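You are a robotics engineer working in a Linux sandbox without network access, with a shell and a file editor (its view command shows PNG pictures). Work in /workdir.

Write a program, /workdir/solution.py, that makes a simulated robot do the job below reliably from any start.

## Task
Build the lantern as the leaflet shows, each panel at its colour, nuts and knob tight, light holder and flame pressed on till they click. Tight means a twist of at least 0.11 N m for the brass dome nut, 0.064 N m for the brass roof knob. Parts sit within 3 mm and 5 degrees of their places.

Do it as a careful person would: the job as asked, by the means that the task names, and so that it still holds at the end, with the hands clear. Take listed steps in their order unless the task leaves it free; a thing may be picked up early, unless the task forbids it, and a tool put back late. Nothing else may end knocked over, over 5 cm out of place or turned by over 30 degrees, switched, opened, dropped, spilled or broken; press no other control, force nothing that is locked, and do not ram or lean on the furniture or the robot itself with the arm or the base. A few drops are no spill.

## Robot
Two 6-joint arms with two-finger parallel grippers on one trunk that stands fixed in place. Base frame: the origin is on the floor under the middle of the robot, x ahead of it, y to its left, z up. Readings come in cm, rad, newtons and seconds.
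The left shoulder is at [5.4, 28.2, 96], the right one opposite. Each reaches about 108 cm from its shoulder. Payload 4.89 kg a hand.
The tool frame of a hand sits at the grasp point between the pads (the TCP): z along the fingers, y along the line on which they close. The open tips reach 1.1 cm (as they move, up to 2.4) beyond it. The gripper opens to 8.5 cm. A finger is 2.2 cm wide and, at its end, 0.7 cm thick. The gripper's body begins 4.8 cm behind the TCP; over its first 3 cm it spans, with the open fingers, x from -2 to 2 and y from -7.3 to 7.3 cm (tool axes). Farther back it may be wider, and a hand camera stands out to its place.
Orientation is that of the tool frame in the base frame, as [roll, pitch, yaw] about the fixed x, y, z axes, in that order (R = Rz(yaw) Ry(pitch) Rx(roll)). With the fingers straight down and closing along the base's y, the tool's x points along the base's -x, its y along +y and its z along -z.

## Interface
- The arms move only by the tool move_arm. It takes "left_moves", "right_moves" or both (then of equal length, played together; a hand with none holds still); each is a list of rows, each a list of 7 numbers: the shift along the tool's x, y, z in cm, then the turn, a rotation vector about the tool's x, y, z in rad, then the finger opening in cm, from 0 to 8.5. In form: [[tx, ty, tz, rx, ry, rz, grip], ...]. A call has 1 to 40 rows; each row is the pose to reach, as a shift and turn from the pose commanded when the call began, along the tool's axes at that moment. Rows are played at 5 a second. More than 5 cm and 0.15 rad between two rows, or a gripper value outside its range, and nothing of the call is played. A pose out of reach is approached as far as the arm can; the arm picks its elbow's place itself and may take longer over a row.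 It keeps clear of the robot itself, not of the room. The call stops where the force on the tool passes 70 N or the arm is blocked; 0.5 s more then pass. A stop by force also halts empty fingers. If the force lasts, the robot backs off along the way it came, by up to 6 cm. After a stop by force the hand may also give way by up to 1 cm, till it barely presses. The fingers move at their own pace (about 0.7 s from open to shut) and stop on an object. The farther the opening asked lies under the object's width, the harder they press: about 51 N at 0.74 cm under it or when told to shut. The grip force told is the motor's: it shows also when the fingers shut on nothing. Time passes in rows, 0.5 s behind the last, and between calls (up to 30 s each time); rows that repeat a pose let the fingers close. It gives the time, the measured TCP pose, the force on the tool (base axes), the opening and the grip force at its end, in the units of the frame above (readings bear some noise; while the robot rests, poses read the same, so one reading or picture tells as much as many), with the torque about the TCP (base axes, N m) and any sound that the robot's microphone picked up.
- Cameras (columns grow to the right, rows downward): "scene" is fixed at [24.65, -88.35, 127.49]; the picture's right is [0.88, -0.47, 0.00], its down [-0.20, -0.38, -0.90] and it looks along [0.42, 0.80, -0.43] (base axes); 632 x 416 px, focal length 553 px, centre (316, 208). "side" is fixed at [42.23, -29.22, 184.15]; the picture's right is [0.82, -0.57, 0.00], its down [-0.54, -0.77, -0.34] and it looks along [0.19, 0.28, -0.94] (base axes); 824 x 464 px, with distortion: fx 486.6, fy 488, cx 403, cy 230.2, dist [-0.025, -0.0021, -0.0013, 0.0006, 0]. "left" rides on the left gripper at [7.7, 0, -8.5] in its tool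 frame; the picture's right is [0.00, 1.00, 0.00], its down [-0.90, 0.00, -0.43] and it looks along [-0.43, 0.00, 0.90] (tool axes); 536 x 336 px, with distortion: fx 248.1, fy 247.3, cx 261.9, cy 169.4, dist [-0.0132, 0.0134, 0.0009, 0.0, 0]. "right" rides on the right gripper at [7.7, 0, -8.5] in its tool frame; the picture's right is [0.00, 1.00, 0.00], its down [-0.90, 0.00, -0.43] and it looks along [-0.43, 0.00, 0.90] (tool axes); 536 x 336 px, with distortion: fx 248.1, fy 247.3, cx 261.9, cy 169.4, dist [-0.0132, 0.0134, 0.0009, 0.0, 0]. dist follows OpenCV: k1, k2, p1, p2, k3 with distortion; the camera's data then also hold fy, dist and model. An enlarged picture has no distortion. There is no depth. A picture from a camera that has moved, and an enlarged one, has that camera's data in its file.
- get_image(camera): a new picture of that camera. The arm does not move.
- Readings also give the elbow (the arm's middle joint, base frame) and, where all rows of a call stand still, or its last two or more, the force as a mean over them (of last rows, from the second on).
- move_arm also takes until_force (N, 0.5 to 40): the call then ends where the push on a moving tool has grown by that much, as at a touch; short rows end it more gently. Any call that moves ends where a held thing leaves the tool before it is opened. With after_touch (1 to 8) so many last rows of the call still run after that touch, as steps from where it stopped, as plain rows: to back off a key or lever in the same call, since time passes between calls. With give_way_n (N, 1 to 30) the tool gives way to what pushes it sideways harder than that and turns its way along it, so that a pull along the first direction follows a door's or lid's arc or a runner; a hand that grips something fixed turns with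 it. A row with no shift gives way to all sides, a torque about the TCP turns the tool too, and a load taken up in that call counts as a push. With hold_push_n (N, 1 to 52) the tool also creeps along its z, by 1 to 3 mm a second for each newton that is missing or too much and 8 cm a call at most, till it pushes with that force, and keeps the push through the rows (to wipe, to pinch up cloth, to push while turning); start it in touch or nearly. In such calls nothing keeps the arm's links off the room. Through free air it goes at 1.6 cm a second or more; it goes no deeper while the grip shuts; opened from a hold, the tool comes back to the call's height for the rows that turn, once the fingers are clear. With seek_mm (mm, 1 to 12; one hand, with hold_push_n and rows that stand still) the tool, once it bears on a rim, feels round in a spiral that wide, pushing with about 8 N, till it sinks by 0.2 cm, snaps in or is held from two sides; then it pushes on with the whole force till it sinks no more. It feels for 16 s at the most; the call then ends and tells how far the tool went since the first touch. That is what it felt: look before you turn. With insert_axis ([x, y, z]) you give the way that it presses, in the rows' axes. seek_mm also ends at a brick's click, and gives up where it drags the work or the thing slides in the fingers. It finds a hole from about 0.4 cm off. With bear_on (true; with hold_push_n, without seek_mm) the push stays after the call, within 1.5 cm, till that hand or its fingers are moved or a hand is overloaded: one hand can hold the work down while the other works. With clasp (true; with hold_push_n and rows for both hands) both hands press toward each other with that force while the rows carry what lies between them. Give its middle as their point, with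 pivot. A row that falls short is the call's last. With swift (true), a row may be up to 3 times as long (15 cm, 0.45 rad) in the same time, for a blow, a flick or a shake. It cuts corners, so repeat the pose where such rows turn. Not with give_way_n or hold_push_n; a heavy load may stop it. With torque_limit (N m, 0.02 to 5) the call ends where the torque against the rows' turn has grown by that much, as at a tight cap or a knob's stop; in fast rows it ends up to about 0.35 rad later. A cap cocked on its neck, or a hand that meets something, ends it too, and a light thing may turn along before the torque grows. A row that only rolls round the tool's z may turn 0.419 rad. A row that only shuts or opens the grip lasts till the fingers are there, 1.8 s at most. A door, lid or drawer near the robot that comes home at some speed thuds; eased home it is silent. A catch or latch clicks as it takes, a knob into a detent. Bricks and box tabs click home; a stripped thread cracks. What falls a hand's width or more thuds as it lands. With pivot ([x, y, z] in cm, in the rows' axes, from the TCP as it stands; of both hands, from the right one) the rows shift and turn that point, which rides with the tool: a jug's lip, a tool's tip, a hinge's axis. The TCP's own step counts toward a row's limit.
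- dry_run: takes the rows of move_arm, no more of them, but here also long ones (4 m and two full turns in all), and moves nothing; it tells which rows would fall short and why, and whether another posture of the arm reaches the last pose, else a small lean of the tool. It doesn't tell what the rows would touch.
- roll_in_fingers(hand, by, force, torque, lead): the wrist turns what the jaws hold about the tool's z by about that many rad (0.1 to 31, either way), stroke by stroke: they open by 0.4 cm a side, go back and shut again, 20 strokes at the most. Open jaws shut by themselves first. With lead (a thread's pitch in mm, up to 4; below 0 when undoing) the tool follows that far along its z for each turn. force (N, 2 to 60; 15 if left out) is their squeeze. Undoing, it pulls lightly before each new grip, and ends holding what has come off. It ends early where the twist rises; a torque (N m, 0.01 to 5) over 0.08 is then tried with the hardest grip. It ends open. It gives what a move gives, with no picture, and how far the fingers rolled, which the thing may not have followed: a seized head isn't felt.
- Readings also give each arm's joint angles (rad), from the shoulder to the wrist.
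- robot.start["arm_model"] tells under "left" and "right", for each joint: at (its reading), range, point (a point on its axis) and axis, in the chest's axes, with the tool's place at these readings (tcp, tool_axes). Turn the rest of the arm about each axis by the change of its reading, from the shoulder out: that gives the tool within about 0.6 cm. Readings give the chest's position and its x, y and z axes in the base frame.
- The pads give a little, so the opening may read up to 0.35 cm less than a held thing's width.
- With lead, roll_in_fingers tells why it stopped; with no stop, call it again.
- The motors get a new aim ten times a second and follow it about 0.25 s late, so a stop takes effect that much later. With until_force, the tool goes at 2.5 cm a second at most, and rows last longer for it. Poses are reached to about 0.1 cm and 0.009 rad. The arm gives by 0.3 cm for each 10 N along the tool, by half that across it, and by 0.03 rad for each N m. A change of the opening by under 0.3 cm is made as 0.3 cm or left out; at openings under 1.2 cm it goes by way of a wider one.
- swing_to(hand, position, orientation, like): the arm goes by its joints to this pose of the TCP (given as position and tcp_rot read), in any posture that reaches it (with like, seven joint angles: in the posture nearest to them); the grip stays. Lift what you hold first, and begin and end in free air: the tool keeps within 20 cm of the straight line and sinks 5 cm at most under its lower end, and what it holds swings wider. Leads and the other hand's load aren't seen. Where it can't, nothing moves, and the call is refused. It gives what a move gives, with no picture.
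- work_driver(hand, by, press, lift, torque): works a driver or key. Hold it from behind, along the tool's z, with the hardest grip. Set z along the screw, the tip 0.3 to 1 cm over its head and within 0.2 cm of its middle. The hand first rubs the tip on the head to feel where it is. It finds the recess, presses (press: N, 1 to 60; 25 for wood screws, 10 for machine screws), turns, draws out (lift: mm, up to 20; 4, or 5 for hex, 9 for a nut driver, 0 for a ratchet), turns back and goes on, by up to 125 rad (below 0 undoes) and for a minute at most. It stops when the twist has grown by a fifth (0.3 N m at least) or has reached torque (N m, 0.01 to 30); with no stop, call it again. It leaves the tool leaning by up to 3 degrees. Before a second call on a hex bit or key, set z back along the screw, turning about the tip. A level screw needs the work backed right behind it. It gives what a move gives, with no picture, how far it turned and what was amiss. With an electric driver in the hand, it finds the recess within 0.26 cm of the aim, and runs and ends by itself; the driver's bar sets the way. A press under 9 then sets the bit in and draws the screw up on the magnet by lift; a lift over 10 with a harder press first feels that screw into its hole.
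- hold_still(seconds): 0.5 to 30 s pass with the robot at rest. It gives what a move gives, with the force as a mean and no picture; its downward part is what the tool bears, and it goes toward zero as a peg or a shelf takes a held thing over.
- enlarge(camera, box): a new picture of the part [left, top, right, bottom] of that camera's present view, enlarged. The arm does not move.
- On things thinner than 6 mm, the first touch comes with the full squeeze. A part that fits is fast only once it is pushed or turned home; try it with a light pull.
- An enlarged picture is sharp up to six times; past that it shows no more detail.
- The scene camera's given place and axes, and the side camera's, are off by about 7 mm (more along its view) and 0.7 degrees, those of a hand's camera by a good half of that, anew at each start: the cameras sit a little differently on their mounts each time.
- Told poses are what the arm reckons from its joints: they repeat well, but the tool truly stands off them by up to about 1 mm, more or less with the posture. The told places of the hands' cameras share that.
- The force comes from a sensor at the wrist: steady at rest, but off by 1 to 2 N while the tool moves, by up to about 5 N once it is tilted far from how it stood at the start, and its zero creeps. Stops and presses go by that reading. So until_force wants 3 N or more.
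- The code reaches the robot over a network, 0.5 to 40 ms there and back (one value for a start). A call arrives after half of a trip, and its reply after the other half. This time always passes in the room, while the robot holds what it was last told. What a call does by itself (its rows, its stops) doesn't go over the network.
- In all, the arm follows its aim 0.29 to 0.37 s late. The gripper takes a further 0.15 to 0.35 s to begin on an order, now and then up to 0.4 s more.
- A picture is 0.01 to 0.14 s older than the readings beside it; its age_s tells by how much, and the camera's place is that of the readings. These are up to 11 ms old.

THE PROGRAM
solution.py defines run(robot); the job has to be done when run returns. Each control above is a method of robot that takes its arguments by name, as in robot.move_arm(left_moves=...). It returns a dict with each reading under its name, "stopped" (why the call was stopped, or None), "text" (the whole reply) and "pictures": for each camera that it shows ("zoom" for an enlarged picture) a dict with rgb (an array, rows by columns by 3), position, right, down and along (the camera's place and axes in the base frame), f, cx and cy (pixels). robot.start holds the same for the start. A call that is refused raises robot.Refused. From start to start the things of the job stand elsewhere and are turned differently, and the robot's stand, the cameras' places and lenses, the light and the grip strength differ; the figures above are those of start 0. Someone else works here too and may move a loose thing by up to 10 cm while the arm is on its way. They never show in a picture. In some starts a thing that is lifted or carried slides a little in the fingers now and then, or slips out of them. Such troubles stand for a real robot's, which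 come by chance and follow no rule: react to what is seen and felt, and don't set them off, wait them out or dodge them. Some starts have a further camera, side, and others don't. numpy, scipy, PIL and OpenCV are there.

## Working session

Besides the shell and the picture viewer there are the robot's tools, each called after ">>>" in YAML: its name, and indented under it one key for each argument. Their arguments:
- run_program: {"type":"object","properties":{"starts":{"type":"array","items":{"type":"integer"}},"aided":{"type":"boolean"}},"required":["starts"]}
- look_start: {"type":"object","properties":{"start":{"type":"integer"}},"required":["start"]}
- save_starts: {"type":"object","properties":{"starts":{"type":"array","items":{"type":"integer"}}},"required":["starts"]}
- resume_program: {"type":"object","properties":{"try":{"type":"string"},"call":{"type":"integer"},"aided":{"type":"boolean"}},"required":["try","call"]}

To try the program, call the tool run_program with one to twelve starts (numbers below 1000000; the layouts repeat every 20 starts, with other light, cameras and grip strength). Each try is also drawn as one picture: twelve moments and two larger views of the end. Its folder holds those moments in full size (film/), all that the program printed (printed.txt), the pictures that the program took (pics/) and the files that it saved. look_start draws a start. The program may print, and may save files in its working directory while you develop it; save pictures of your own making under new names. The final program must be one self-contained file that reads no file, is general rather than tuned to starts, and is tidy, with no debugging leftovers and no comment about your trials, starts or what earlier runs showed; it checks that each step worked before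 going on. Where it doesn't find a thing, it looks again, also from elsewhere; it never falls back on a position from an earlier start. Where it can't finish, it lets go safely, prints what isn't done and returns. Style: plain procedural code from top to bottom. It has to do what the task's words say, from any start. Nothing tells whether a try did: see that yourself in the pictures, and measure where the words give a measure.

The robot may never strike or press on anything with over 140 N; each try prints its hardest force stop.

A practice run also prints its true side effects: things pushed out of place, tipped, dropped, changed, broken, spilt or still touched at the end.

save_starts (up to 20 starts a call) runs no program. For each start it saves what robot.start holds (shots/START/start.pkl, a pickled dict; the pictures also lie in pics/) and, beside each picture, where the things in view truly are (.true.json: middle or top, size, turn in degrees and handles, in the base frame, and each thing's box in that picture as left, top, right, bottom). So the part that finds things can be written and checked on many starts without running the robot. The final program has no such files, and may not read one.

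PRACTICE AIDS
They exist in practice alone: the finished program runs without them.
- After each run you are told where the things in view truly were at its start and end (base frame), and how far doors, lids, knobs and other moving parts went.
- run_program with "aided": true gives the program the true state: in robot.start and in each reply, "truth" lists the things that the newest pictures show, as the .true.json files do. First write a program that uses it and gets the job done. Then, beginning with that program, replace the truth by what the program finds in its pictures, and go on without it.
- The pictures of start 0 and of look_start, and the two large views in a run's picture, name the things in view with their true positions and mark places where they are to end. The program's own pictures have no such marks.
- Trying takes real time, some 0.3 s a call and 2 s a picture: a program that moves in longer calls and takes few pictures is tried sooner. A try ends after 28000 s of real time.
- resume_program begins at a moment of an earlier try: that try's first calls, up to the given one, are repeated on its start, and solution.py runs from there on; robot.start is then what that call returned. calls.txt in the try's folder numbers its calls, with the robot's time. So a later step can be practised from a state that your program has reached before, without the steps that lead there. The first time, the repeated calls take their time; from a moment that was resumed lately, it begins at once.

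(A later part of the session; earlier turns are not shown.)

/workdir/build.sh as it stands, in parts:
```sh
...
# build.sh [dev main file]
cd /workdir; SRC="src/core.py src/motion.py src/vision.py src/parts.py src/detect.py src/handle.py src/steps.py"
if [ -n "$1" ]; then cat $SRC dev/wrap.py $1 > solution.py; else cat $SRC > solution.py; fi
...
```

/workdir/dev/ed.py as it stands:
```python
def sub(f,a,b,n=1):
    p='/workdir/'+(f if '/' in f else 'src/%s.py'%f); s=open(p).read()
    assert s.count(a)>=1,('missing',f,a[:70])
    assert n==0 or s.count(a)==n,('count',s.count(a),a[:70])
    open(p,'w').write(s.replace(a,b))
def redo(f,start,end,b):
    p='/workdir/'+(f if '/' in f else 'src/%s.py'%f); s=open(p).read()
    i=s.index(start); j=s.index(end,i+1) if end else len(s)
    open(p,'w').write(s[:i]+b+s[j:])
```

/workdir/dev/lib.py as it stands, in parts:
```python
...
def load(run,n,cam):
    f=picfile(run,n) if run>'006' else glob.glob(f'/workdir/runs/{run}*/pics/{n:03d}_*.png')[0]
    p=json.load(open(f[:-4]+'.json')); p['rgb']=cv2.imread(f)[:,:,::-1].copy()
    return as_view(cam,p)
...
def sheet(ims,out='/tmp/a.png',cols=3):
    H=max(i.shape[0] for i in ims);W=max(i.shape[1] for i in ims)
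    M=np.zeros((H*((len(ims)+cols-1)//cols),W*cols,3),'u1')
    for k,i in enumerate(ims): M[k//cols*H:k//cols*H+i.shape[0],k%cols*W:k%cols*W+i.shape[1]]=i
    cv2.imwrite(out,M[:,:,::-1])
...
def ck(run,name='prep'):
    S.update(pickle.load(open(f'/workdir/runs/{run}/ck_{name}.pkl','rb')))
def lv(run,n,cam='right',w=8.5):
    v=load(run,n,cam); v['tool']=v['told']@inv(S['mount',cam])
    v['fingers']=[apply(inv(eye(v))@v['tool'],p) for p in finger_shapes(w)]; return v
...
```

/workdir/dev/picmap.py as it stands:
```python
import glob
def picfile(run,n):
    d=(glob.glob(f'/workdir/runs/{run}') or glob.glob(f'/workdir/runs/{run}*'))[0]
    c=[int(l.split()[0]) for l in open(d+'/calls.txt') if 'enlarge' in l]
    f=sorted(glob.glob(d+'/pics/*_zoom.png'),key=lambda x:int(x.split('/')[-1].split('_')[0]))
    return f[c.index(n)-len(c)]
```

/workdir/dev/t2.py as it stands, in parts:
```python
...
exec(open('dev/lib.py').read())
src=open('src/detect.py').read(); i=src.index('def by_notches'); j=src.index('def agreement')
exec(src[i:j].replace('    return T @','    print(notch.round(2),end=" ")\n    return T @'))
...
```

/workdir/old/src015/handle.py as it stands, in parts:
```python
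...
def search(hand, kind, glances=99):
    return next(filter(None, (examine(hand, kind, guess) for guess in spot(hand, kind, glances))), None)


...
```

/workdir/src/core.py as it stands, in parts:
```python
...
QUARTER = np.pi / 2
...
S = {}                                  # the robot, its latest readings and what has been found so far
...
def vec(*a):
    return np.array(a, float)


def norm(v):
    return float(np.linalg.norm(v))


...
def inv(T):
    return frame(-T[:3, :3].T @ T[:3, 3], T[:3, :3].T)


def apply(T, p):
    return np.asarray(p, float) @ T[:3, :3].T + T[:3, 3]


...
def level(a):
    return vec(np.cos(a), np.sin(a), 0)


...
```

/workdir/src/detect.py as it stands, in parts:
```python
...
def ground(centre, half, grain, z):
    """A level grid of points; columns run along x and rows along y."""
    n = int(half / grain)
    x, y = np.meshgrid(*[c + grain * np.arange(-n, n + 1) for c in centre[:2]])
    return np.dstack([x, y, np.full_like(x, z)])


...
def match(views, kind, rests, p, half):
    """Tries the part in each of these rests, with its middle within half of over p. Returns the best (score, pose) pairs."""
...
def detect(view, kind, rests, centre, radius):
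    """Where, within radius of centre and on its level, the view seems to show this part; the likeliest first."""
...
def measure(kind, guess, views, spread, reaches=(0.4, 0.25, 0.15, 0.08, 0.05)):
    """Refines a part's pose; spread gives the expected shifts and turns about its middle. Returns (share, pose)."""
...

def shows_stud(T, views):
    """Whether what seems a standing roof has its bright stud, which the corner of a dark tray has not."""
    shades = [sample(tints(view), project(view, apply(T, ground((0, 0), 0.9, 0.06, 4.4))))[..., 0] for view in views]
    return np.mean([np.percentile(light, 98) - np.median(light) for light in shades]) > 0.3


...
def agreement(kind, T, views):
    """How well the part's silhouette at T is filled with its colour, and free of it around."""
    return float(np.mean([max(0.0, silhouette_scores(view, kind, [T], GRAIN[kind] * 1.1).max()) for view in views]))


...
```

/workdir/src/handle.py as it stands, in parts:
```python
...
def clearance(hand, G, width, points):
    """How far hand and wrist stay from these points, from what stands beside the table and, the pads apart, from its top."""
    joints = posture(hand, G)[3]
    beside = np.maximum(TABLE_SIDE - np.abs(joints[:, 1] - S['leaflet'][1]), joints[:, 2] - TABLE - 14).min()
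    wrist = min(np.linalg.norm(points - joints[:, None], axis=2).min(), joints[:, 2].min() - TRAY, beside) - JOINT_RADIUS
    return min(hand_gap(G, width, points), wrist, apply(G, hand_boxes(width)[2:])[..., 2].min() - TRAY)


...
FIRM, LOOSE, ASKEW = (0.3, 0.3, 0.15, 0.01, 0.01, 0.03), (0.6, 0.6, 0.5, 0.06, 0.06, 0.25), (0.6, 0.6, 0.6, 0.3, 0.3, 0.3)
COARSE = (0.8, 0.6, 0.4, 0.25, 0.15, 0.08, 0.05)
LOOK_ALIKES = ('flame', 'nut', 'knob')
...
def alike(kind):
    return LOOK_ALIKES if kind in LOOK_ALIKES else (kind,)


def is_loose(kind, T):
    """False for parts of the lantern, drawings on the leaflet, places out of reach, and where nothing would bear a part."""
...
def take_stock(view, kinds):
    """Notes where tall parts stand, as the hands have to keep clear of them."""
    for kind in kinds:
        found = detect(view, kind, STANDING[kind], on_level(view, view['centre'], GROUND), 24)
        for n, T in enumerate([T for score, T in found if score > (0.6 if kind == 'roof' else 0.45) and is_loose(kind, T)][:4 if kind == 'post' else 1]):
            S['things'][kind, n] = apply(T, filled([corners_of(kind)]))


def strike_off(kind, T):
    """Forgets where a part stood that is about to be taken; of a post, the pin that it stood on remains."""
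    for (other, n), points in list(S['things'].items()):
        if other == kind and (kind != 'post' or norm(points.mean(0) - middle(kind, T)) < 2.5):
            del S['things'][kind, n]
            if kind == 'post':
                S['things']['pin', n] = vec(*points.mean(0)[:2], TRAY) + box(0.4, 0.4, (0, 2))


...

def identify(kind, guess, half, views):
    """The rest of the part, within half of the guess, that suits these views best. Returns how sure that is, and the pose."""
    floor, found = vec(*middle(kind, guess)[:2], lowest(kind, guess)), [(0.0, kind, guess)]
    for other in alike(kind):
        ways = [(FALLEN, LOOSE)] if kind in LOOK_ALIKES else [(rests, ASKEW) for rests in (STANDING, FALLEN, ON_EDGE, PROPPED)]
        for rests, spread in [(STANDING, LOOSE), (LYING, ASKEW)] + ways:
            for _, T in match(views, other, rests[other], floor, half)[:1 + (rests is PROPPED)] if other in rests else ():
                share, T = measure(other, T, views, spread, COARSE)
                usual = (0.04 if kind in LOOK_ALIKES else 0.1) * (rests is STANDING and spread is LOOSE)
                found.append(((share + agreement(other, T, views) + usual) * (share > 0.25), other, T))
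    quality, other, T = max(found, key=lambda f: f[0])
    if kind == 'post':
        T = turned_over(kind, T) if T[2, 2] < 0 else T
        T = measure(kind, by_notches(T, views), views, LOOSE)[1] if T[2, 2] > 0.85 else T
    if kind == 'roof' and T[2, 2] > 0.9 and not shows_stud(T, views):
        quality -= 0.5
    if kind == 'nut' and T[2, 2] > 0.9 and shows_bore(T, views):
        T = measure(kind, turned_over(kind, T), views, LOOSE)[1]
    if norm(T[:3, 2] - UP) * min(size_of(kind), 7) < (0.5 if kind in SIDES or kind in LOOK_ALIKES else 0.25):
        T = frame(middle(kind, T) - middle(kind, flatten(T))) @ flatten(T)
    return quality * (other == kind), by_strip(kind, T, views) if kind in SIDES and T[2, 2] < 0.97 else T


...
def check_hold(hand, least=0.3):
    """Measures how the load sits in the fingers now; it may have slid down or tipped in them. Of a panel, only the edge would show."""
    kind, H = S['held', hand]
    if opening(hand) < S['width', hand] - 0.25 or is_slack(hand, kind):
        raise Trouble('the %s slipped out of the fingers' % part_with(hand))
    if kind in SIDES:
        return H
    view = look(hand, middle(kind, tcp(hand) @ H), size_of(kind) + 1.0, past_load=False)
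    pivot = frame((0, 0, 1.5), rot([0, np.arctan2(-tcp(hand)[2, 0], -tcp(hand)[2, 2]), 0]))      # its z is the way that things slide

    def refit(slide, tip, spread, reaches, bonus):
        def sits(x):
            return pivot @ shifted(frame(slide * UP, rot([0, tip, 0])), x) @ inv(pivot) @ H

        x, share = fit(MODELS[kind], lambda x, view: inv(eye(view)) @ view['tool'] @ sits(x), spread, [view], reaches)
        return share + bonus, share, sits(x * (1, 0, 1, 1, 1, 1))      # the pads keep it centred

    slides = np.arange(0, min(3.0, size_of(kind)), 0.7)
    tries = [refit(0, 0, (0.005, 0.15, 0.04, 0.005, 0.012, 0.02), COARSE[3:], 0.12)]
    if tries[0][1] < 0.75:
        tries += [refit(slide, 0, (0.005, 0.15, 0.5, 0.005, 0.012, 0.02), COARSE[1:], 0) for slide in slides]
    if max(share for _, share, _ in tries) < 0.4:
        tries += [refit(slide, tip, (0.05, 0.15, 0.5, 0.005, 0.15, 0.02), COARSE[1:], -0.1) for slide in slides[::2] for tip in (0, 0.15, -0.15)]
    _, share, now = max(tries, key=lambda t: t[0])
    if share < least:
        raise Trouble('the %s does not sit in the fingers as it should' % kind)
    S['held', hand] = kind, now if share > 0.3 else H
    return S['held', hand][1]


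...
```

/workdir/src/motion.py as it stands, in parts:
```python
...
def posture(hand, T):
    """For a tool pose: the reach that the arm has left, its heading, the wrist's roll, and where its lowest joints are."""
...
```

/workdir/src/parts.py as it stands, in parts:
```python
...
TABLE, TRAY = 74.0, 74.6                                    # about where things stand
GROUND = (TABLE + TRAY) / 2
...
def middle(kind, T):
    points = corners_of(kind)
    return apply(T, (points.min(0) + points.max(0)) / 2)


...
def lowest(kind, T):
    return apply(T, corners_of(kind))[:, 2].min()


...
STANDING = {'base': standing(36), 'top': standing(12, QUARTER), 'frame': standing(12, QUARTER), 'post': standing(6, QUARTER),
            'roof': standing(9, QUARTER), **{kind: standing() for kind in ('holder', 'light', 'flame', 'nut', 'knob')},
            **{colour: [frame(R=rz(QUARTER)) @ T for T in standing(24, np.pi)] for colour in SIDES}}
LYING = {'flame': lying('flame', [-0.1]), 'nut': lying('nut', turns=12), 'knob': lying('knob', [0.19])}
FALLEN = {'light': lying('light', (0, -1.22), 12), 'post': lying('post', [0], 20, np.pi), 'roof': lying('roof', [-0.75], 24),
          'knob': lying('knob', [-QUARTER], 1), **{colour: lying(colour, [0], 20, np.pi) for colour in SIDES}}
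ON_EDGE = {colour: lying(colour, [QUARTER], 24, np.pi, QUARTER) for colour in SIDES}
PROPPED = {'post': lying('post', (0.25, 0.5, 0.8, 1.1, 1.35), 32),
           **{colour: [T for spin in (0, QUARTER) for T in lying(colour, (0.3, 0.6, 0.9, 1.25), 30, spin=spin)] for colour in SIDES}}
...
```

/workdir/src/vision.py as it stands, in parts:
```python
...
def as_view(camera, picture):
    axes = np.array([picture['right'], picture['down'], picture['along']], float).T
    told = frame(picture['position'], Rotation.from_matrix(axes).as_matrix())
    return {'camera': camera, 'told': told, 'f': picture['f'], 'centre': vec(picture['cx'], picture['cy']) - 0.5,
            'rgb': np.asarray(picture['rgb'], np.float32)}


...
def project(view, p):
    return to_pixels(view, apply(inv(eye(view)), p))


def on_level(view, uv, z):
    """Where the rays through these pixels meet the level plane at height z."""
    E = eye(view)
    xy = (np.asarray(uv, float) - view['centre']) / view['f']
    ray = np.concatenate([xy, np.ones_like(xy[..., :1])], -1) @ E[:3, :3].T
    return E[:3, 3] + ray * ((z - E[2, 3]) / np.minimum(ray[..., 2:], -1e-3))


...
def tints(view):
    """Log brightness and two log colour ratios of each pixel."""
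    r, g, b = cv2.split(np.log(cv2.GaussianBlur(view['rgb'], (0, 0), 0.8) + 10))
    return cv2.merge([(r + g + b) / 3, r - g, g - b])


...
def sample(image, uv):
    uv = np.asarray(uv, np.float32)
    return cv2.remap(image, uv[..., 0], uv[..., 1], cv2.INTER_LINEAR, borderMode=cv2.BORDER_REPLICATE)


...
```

```bash
cd /workdir && grep -E "^ *193 " runs/025_start68/log.txt | cut -c1-600; grep -E "^ *(18[5-9]|19[0-3]) " runs/025_start68/res.txt | cut -c1-170; grep -l "leant on" runs/0{19,21,23,25}_*/log.txt; cat > /tmp/t7.py <<'E'
import os
os.environ['PARTS']='core motion vision parts detect handle steps'
exec(open('/workdir/dev/lib.py').read())
ck('025_start68','light')
v=lv('025_start68',191)
G=v['tool']; print(G.round(2),S['leaflet'],S['shoulder','right']); print(posture('right',G))
ims=[lv('025_start68',n)['rgb'].astype('u1') for n in (178,191)]+[cv2.imread(glob.glob('runs/025_start68/film/00*')[0])[:,:,::-1],cv2.imread(glob.glob('runs/025_start68/film/03*')[0])[:,:,::-1]]
sheet([cv2.resize(i,(640,400)) for i in ims],cols=2)
E
python3 /tmp/t7.py
```

```text
 193  333.3    move r {'until_force': 3.0} [ 86.94 -60.94  78.21] F [ 0.2 -1.4 -1.6] w 1.32 | the right forearm leant on something, up to 81 N hardest press of base, trunk or arm so far: 80 N stops so far: 1 stopped in row 15 (right hand): the arm was blocked (forearm on something outside); the commanded pose is now the measured one
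 185 r n20 move [ 7.43 -7.5   2.29] err mm [-0.76 -0.    0.11] rot mrad [ 0.  3. -2.] F [ 0.2 -0.3 -0.8] w 1.32 40N 
 186 r n7  move [ 0.    0.   13.42] err mm [-0.36  0.1   0.01] rot mrad [ 0.  3. -2.] F [ 0.4 -1.1 -1.2] w 1.32 40N 
 187 r n13 move [0. 0. 0.] err mm [-0.16  0.1   0.51] rot mrad [ 2.  3. -4.] F [ 0.6 -1.3 -1.3] w 1.32 41N 
 188 r n7  move [  0.     0.   -13.78] err mm [-0.06 -0.    0.01] rot mrad [-3. -3. -4.] F [ 0.4 -0.9 -0.8] w 1.32 41N 
 190 r n3  move [-0.   0.  -2.5] err mm [-0.15 -0.12  0.34] rot mrad [-1. -1. -4.] F [ 0.4 -1.2 -0.7] w 1.32 41N 
 192 r n2  move [-0.    0.   -0.01] err mm [-0.05 -0.13  0.4 ] rot mrad [-0. -1. -3.] F [ 0.1 -1.2 -1. ] w 1.32 41N 
 193 r n21 move [ 0.  0. -5.] err mm [ 2.35 -0.53 42.  ] rot mrad [ -4. -15.  -2.] F [ 0.2 -1.4 -1.6] w 1.32 41N {'until_force': 3.0}
runs/021_start40/log.txt
runs/025_start68/log.txt
runs/025_start69/log.txt
[[  0.29  -0.81   0.51  86.68]
 [ -0.4   -0.59  -0.7  -60.94]
 [  0.87  -0.    -0.49  79.05]
 [  0.     0.     0.     1.  ]] [96.98  -5.075 73.948] [  6.   -41.98  96.  ]
(np.float64(19.32136200280997), np.float64(-0.22547627657382738), np.float64(2.731670509980298), array([[ 68.471, -42.561,  83.051],
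       [ 65.475, -55.622,  83.051]]))
```

View /tmp/a.png

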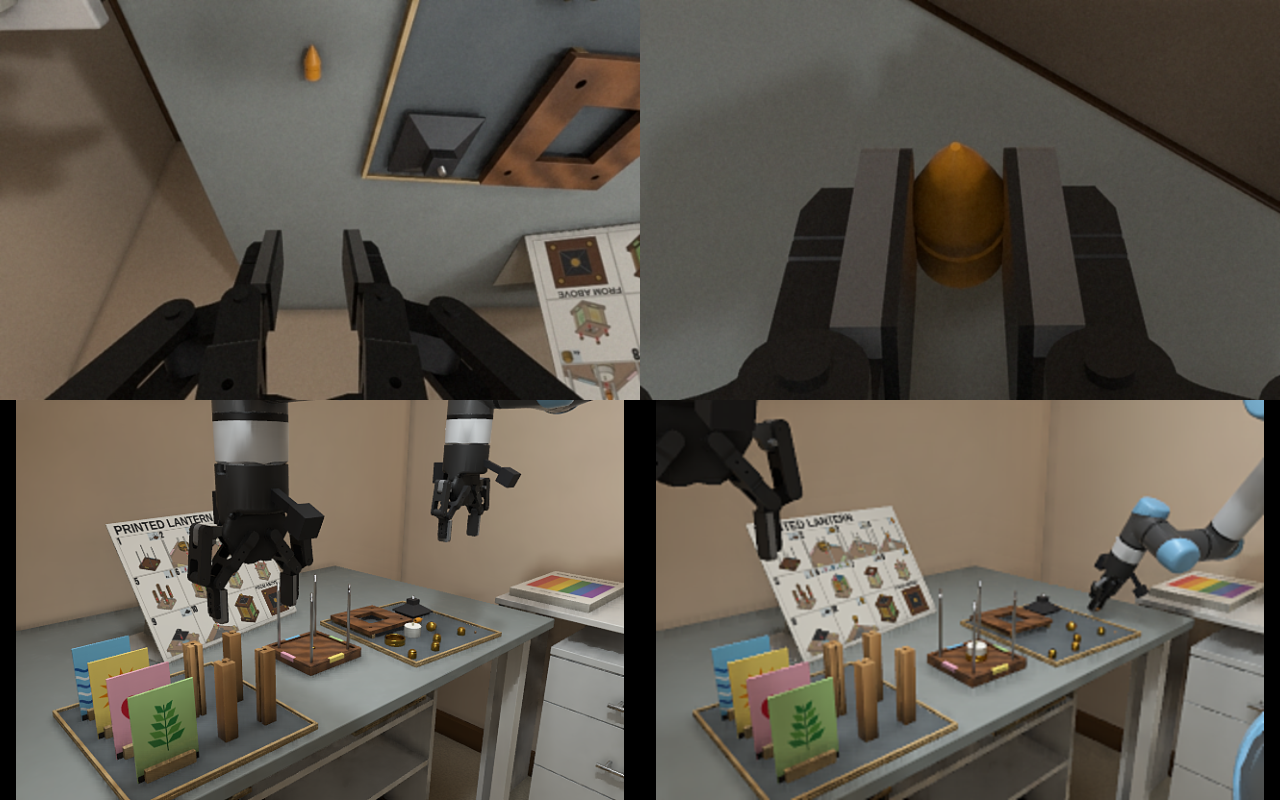

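```bash
cd /workdir && grep -m2 "leant on" runs/025_start69/log.txt | cut -c1-420; grep -m1 "leant on" runs/021_start40/log.txt | cut -c1-420; n=$(grep -m1 "leant on" runs/025_start69/log.txt | awk '{print $1}'); python3 lg.py 025_start69 $((n-22)) $((n+3)) 'grip|free_p|bring|exam|move' | cut -c1-200; python3 - <<'E'
import pickle
s=pickle.load(open('/workdir/shots/0/start.pkl','rb'))
m=s['arm_model']['right']
for k,v in m.items(): print(k,v)
E
```

```text
 190  308.7    move r {'until_force': 3.0} [ 87.94 -54.51  78.9 ] F [ 2.1 -1.7 -0.1] w 1.33 | the right forearm leant on something, up to 82 N hardest press of base, trunk or arm so far: 81 N stops so far: 1 stopped in row 12 (right hand): the arm was blocked (forearm on something outside); the commanded pose is now the measured one
 218  364.2    move r {'until_force': 3.0} [ 84.92 -59.75  78.92] F [-0.5  0.8 -1.2] w 1.31 | the right forearm leant on something, up to 69 N hardest press of base, trunk or arm so far: 65 N stops so far: 1 stopped in row 9 (right hand): the arm was blocked (forearm on something outside); the commanded pose is now the measured one
 172 276.2 examined flame q 1.42 [84.3 -48.22 74.77] yaw 17.5 tilt 88.3
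 172 276.2 grip right [85.35 -47.17 76.88] z [-0.2 -0.2 -0.96] x [0.68 0.68 -0.29] w 1.28 2.6799999999999997
 180 287.7 move r {u3.0} [85.31 -47.18 76.85] F [-1.4 -0.1 0.3] w 2.73 | 
 182 291.3 move r {u4.0} [85.37 -47.2 79.86] F [-1.3 0. -0.4] w 1.33 | 
 183 291.3 free_place right
 183 291.3 -> free_place [89.01 -56.15 74.72] yaw -36.0 tilt 11.6
 185 303.1 bring right 0
 189 305.1 -> bring [87.67 -55.17 76.63] yaw -36.2 tilt 119.8
 190 308.7 move r {u3.0} [87.94 -54.51 78.9] F [2.1 -1.7 -0.1] w 1.33 | the right forearm leant on something, up to 82 N hardest press of base, trunk or arm so far: 81 N stops so far: 1 s12 (right han
 191 310.3 move r {} [87.94 -54.51 78.89] F [2.2 -1.7 -0.2] w 2.6 | hardest press of base, trunk or arm so far: 81 N stops so far: 1
 192 311.3 move r {} [85.45 -52.73 81.12] F [1.3 -1.7 0.2] w 2.6 | hardest press of base, trunk or arm so far: 81 N stops so far: 1
 193 313.0 move r {} [85.26 -52.72 93.74] F [1.1 -0.7 -0.2] w 2.6 | hardest press of base, trunk or arm so far: 81 N stops so far: 1
at [0.13055, -0.02827, 0.0, 1.74952, 1.72089, 1.56992, 0.1316]
range [[-2.96706, 2.96706], [-1.65806, 1.95477], [0.0, 0.0], [0.03491, 2.86234], [-1.15192, 4.76475], [-2.96706, 2.96706], [-3.05433, 3.05433]]
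point [[6.0, -42.0, 0.0], [4.2, -28.32, 0.0], [4.2, -28.32, 0.0], [4.72, -41.46, 42.48], [43.14, -36.42, 36.61], [41.49, -23.83, 36.61], [51.4, -22.52, 26.6]]
axis [[0.0, 0.0, 1.0], [-0.1301, 0.9915, 0.0], [0.0, 0.0, 0.0], [-0.1301, 0.9915, 0.0], [0.1301, -0.9915, 0.0], [-0.9915, -0.1301, 0.0004], [-0.0005, 0.0008, -1.0]]
slides [False, False, False, False, False, False, False]
tcp [51.4, -22.51, 12.4]
tool_axes [[-1.0, 0.0012, 0.0005], [0.0012, 1.0, 0.0008], [-0.0005, 0.0008, -1.0]]
```

```bash
cd /workdir && cat > /tmp/t8.py <<'E'
import os,re
os.environ['PARTS']='core motion vision parts detect handle steps'
exec(open('/workdir/dev/lib.py').read())
out=[]
for d in sorted(glob.glob('runs/019_start*')+glob.glob('runs/02[0135]_start*')):
    run=os.path.basename(d)
    if not os.path.exists(d+'/ck_prep.pkl'): continue
    ck(run,'prep')
    F=sorted(glob.glob(f'runs/{run}/pics/*_zoom.json'),key=lambda x:int(x.split('/')[-1].split('_')[0]))
    C=[int(l.split()[0]) for l in open(f'runs/{run}/calls.txt') if 'enlarge' in l]
    J=dict(zip(C[::-1],F[::-1]))
    L=open(d+'/log.txt').read().split('\n'); st=0
    for l in L:
        if re.search(r'\d set_down right',l): st=1
        if st and '!!' in l: st=0
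        m=re.search(r"^ *(\d+).*move r \{'until_force': 3.0\} \[(.*?)\]",l)
        if st and m:
            st=0; n=int(m.group(1)); c=max(k for k in J if k<n); p=json.load(open(J[c])); p['rgb']=np.zeros((2,2,3))
            G=as_view('right',p)['told']@inv(S['mount','right']); G[:3,3]=[float(x) for x in m.group(2).split()]
            s,h,r,j=posture('right',G)
            if G[2,2]>-.8: out.append((round(j[1,2],1),run,n,j[1].round(0)[:2],'rel',(j[1]-S['leaflet']+(14.5,0,0)).round(0)[:2],'in %.2f'%(G[:3,2]@level(h+QUARTER)),'roll %.1f'%r,'LEANT' if 'leant' in l else ''))
for o in sorted(out,key=lambda o:o[0])[:28]: print(*o)
print(len(out)); [print(*o) for o in out if o[-1]]
E
python3 /tmp/t8.py
```

```text
80.1 025_start62 162 [ 34. -68.] rel [-42. -52.] in 0.59 roll -2.7 
81.3 023_start55 1043 [ 51. -40.] rel [-24. -33.] in -0.55 roll 2.8 
81.4 021_start38 225 [ 50. -45.] rel [-25. -24.] in -0.67 roll 2.6 
81.4 021_start38 473 [ 51. -45.] rel [-25. -24.] in -0.67 roll 2.6 
81.4 023_start58 1119 [ 38. -56.] rel [-38. -35.] in 0.57 roll -2.7 
81.7 025_start69 1300 [ 49. -36.] rel [-27. -33.] in -0.59 roll 2.7 
82.2 025_start68 193 [ 66. -56.] rel [-17. -51.] in -0.57 roll 2.7 LEANT
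82.3 025_start69 190 [ 63. -54.] rel [-13. -51.] in -0.35 roll 2.9 LEANT
82.5 021_start40 631 [65.  3.] rel [-9. 15.] in -0.93 roll 2.5 
83.7 021_start40 218 [ 52. -74.] rel [-22. -61.] in 0.69 roll -2.6 LEANT
84.8 025_start63 174 [ 25. -74.] rel [-46. -52.] in 0.85 roll -2.0 
84.9 020_start34 154 [ 52. -85.] rel [-29. -63.] in 0.85 roll -2.0 
85.0 021_start45 192 [ 52. -84.] rel [-23. -63.] in 0.85 roll -1.9 
88.5 023_start52 283 [ 62. -19.] rel [-14.  -3.] in -0.33 roll 2.9 
88.7 019_start24 397 [ 34. -47.] rel [-38. -30.] in 0.15 roll 0.1 
88.8 021_start38 804 [59. -9.] rel [-16.  12.] in -0.46 roll -0.3 
89.1 021_start44 479 [58. -3.] rel [-14.  13.] in -0.52 roll -0.4 
89.5 021_start47 668 [ 30. -73.] rel [-50. -58.] in 0.68 roll 0.6 
90.4 021_start47 163 [ 50. -84.] rel [-30. -69.] in 0.86 roll -1.3 
91.5 020_start41 172 [ 44. -83.] rel [-42. -66.] in 0.85 roll -1.2 
93.6 025_start62 1245 [ 66. -86.] rel [-10. -69.] in 0.83 roll -1.0 
93.7 025_start61 1329 [ 70. -89.] rel [-16. -72.] in 0.82 roll -1.0 
94.1 025_start67 153 [ 56. -88.] rel [-24. -73.] in 0.79 roll -0.8 
94.5 025_start68 1580 [ 62. -63.] rel [-21. -58.] in 0.81 roll -0.9 
94.6 025_start69 244 [ 55. -65.] rel [-21. -62.] in 0.79 roll -0.8 
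94.7 025_start61 228 [ 49. -88.] rel [-37. -71.] in 0.76 roll -0.7 
95.2 019_start27 1684 [ 61. -69.] rel [-19. -54.] in 0.78 roll -0.8 
95.2 023_start57 1747 [ 71. -72.] rel [ -9. -51.] in 0.79 roll -0.8 
96
83.7 021_start40 218 [ 52. -74.] rel [-22. -61.] in 0.69 roll -2.6 LEANT
82.2 025_start68 193 [ 66. -56.] rel [-17. -51.] in -0.57 roll 2.7 LEANT
82.3 025_start69 190 [ 63. -54.] rel [-13. -51.] in -0.35 roll 2.9 LEANT
```

```bash
cd /workdir && python3 - <<'E'
import cv2,numpy as np
T=[]
for n in (467,483,498,572,574,575):
    t=cv2.resize(cv2.imread(f'runs/025_start66/f{n:03d}_hold.jpg'),(536,336)); cv2.putText(t,f'{n}',(3,16),0,.55,(0,255,255),2); T.append(t[:,60:490])
C=3
cv2.imwrite('/tmp/a.png',np.vstack([np.hstack(T[i:i+C]) for i in range(0,len(T),C)]))
E
grep -h "hold #" runs/0{19,21,23,25}_*/log.txt | awk '{k=$6; n[k]++; if ($8>=10) w[k]++} END{for(k in n) print k,n[k],w[k]+0}'; for f in runs/0{23,25}_*/log.txt; do grep "hold #" $f | python3 -c "
import sys,re
for l in sys.stdin:
    m=re.search(r'd \[(.*?)\] rot \[(.*?)\]',l); d=[float(x) for x in m.group(1).split()]; r=[float(x) for x in m.group(2).split()]
    if abs(r[1])>.06 or abs(d[2])>.25: print('$f'[5:16],re.sub(r' +',' ',l.strip())[:110])
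"; done | head -60
```

```text
light 99 0
nut 507 11
flame 234 13
frame 121 0
knob 194 0
holder 139 5
roof 115 3
post 811 22
023_start48 154 286.9 hold #64 r post fits 6 sh 0.88 d [0. 0. 0.28] rot [ 0. 0. -0.]
023_start48 1303 2888.0 hold #439 r roof fits 6 sh 0.72 d [ 0.01 -0. 0.77] rot [-0. 0. -0.]
023_start54 1216 2815.7 hold #378 r roof fits 6 sh 0.38 d [0. 0. 1.04] rot [ 0. -0. -0.01]
023_start59 294 572.0 hold #146 l post fits 6 sh 0.17 d [-0. -0. 0.32] rot [-0. 0. 0.]
025_start60 148 244.9 hold #62 r flame fits 10 sh 0.72 d [-0.07 0. -0.07] rot [0. 0.11 0. ]
025_start62 1144 2509.2 hold #421 r roof fits 6 sh 0.30 d [-0. 0. 0.53] rot [ 0. -0. -0.]
025_start64 59 110.0 hold #29 r holder fits 15 sh 0.64 d [ 0.06 -0. 0.74] rot [-0. -0.22 -0. ]
025_start65 308 520.6 hold #121 r post fits 6 sh 0.50 d [ 0. -0. 1.25] rot [-0. -0. -0.]
025_start66 1393 3062.8 hold #498 r roof fits 15 sh 0.63 d [-0.04 0. 0.44] rot [ 0. 0.19 -0.01]
025_start67 147 251.5 hold #56 r flame fits 10 sh 0.31 d [-0.04 0. 0.01] rot [0. 0.14 0. ]
025_start67 382 668.6 hold #191 r post fits 6 sh 0.49 d [0.01 0. 1.94] rot [ 0. -0. -0.]
025_start67 1027 2320.1 hold #384 r roof fits 6 sh 0.35 d [-0. -0. 0.6] rot [-0. -0. 0.]
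025_start68 184 314.1 hold #63 r flame fits 10 sh 0.50 d [-0.13 -0. -0.17] rot [-0. 0.17 -0. ]
025_start68 710 1206.0 hold #178 l post fits 6 sh 0.55 d [-0. -0. 0.91] rot [-0. 0. -0.]
025_start69 232 367.4 hold #92 r flame fits 10 sh 0.47 d [-0.1 -0. -0.13] rot [-0. 0.13 -0. ]
025_start70 176 282.1 hold #70 r flame fits 10 sh 0.46 d [-0.2 0. -0.17] rot [0. 0.17 0. ]
025_start70 180 288.8 hold #90 r flame fits 10 sh 0.48 d [ 0.52 0. -0.5 ] rot [ 0. 0.09 -0. ]
025_start71 448 744.1 hold #176 r post fits 6 sh 0.74 d [ 0.01 -0. 1.89] rot [-0. -0. 0.]
```

View /tmp/a.png

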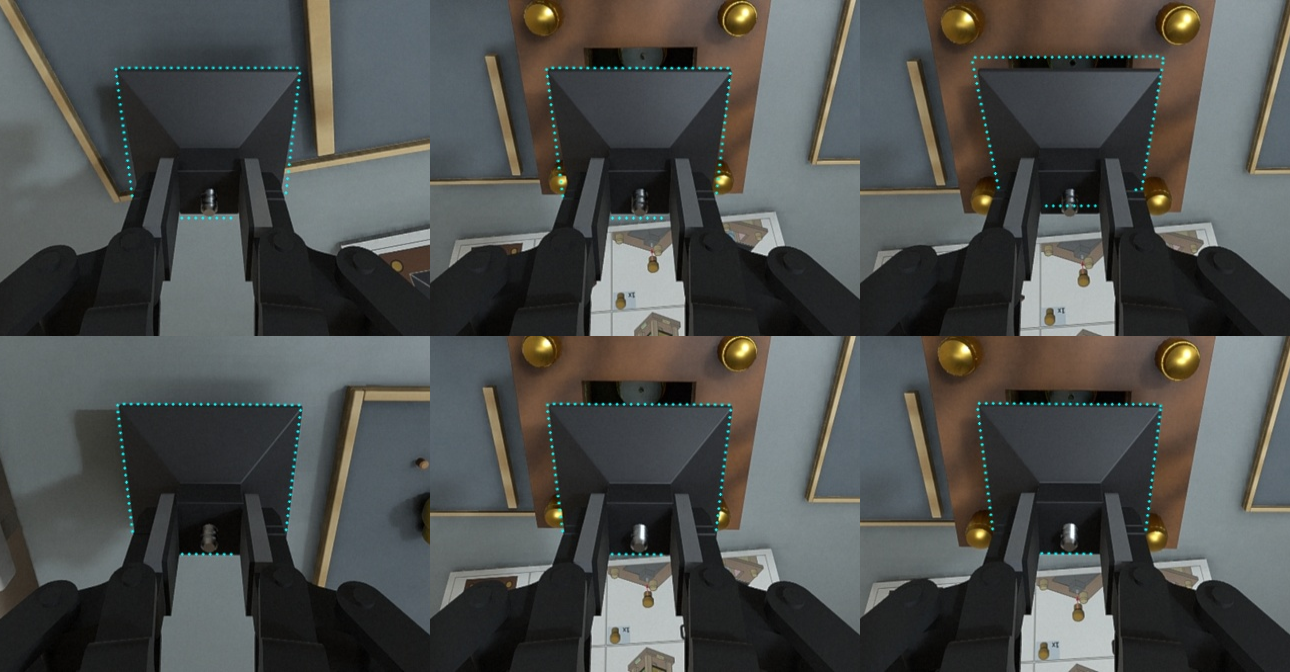

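```bash
cd /workdir && cp -r src old/v25
python3 - <<'E'
exec(open('dev/ed.py').read())
sub('src/detect.py','''def shows_stud(T, views):
    """Whether what seems a standing roof has its bright stud, which the corner of a dark tray has not."""
    shades = [sample(tints(view), project(view, apply(T, ground((0, 0), 0.9, 0.06, 4.4))))[..., 0] for view in views]
    return np.mean([np.percentile(light, 98) - np.median(light) for light in shades]) > 0.3
''','''def gleam(T, views):
    """How brightly the stud shows on what seems a standing roof; a square piece of dark tray has none."""
    shades = [sample(tints(view), project(view, apply(T, ground((0, 0), 0.9, 0.06, 4.4))))[..., 0] for view in views]
    return np.mean([np.percentile(light, 98) - np.median(light) for light in shades])
''')
sub('src/handle.py','''        found = detect(view, kind, STANDING[kind], on_level(view, view['centre'], GROUND), 24)
        for n, T in enumerate([T for score, T in found if score > (0.6 if kind == 'roof' else 0.45) and is_loose(kind, T)][:4 if kind == 'post' else 1]):
''','''        found = [T for score, T in detect(view, kind, STANDING[kind], on_level(view, view['centre'], GROUND), 24)
                 if score > 0.45 and is_loose(kind, T) and (kind != 'roof' or score > 0.55 and gleam(T, [view]) > 0.55)]
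        for n, T in enumerate(found[:4 if kind == 'post' else 1]):
''')
redo('src/handle.py','def identify(kind, guess, half, views):',"    if kind == 'post':\n        T = turned_over",'''def rests_near(kind, floor, half, views):
    """Fits the part, in each way that it can rest, within half of a point of the floor. Gives how well each suits, and its pose."""
    small, found = kind in LOOK_ALIKES, []
    ways = [(FALLEN, LOOSE)] if small else [(rests, ASKEW) for rests in (STANDING, FALLEN, ON_EDGE, PROPPED)]
    for rests, spread in [(STANDING, LOOSE), (LYING, ASKEW)] + ways:
        for _, T in match(views, kind, rests[kind], floor, half)[:1 + (small or rests is PROPPED)] if kind in rests else ():
            share, T = measure(kind, T, views, spread, COARSE)
            usual = (0.04 if small else 0.1) * (rests is STANDING and spread is LOOSE)
            found.append(((share + agreement(kind, T, views) + usual) * (share > 0.25), T))
    return found


def identify(kind, guess, half, views):
    """The rest of the part, within half of the guess, that suits these views best. Returns how sure that is, and the pose."""
    z = lowest(kind, guess)
    quality, T = max([(0.0, guess)] + rests_near(kind, vec(*middle(kind, guess)[:2], z), half, views), key=lambda f: f[0])
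    p = middle(kind, T)
    if any(rival > quality and norm((middle(other, P) - p)[:2]) < 1.25
           for other in alike(kind) if other != kind for rival, P in rests_near(other, vec(*p[:2], z), 1.2, views)):
        return 0.0, T
''')
sub('src/handle.py',"not shows_stud(T, views)","gleam(T, views) < 0.3")
sub('src/handle.py',"return quality * (other == kind), by_strip","return quality, by_strip")
sub('src/handle.py',"joints[:, 2].min() - TRAY, beside)","joints[:, 2].min() - TRAY - 2.5, beside)")
sub('src/handle.py',"    if max(share for _, share, _ in tries) < 0.4:\n","    if kind in ('post', *LOOK_ALIKES) and max(share for _, share, _ in tries) < 0.4:\n")
E
cat dev/ed.py; sed -n '/^def identify/,/^def examine/p' src/handle.py; head -3 tab.txt | cut -c1-400
```

```text
def sub(f,a,b,n=1):
    p='/workdir/'+(f if '/' in f else 'src/%s.py'%f); s=open(p).read()
    assert s.count(a)>=1,('missing',f,a[:70])
    assert n==0 or s.count(a)==n,('count',s.count(a),a[:70])
    open(p,'w').write(s.replace(a,b))
def redo(f,start,end,b):
    p='/workdir/'+(f if '/' in f else 'src/%s.py'%f); s=open(p).read()
    i=s.index(start); j=s.index(end,i+1) if end else len(s)
    open(p,'w').write(s[:i]+b+s[j:])
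def identify(kind, guess, half, views):
    """The rest of the part, within half of the guess, that suits these views best. Returns how sure that is, and the pose."""
    z = lowest(kind, guess)
    quality, T = max([(0.0, guess)] + rests_near(kind, vec(*middle(kind, guess)[:2], z), half, views), key=lambda f: f[0])
    p = middle(kind, T)
    if any(rival > quality and norm((middle(other, P) - p)[:2]) < 1.25
           for other in alike(kind) if other != kind for rival, P in rests_near(other, vec(*p[:2], z), 1.2, views)):
        return 0.0, T
    if kind == 'post':
        T = turned_over(kind, T) if T[2, 2] < 0 else T
        T = measure(kind, by_notches(T, views), views, LOOSE)[1] if T[2, 2] > 0.85 else T
    if kind == 'roof' and T[2, 2] > 0.9 and gleam(T, views) < 0.3:
        quality -= 0.5
    if kind == 'nut' and T[2, 2] > 0.9 and shows_bore(T, views):
        T = measure(kind, turned_over(kind, T), views, LOOSE)[1]
    if norm(T[:3, 2] - UP) * min(size_of(kind), 7) < (0.5 if kind in SIDES or kind in LOOK_ALIKES else 0.25):
        T = frame(middle(kind, T) - middle(kind, flatten(T))) @ flatten(T)
    return quality, by_strip(kind, T, views) if kind in SIDES and T[2, 2] < 0.97 else T


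def examine(kind, guess, half):
== start 0 ['scene', 'right', 'left', 'side'] [56.04, 26.47, 101.82] [51.4, -22.52, 108.41] [-0.01, -0.0, 96.01] {'scene': ((416, 632), 553.4), 'right': ((336, 536), 248.1), 'left': ((336, 536), 248.1), 'side': ((464, 824), 486.6)} [ 24.65 -88.35 127.49]
    battery tea light [69.5, -37.5, 76.1] [3.8, 3.8, 3.1] -92.0 0 [74.6, 77.7]
    blue wave panel [82.5, 31.1, 80.5] [8.6, 0.3, 11.9] -84.0 1 [74.6, 86.5]
```

```bash
cd /workdir && ls && wc -l src/* && cat build.sh && grep -n "shows_stud" -r src dev | head
```

```text
__pycache__
build.sh
dev
drops.py
lastex.py
lg.py
mont.py
nutlog.py
old
pecks.py
pics
pl.sh
resume.py
runs
shots
show.py
smoke.py
solution.py
src
start0
tab.py
tab.txt
tr.py
   98 src/core.py
  174 src/detect.py
  813 src/handle.py
  136 src/motion.py
  103 src/parts.py
  408 src/steps.py
  195 src/vision.py
 1927 total
#!/bin/bash
# build.sh [dev main file]
cd /workdir; SRC="src/core.py src/motion.py src/vision.py src/parts.py src/detect.py src/handle.py src/steps.py"
if [ -n "$1" ]; then cat $SRC dev/wrap.py $1 > solution.py; else cat $SRC > solution.py; fi
python3 -m py_compile solution.py && (python3 -m pyflakes solution.py 2>/dev/null | head; wc -l solution.py)
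```

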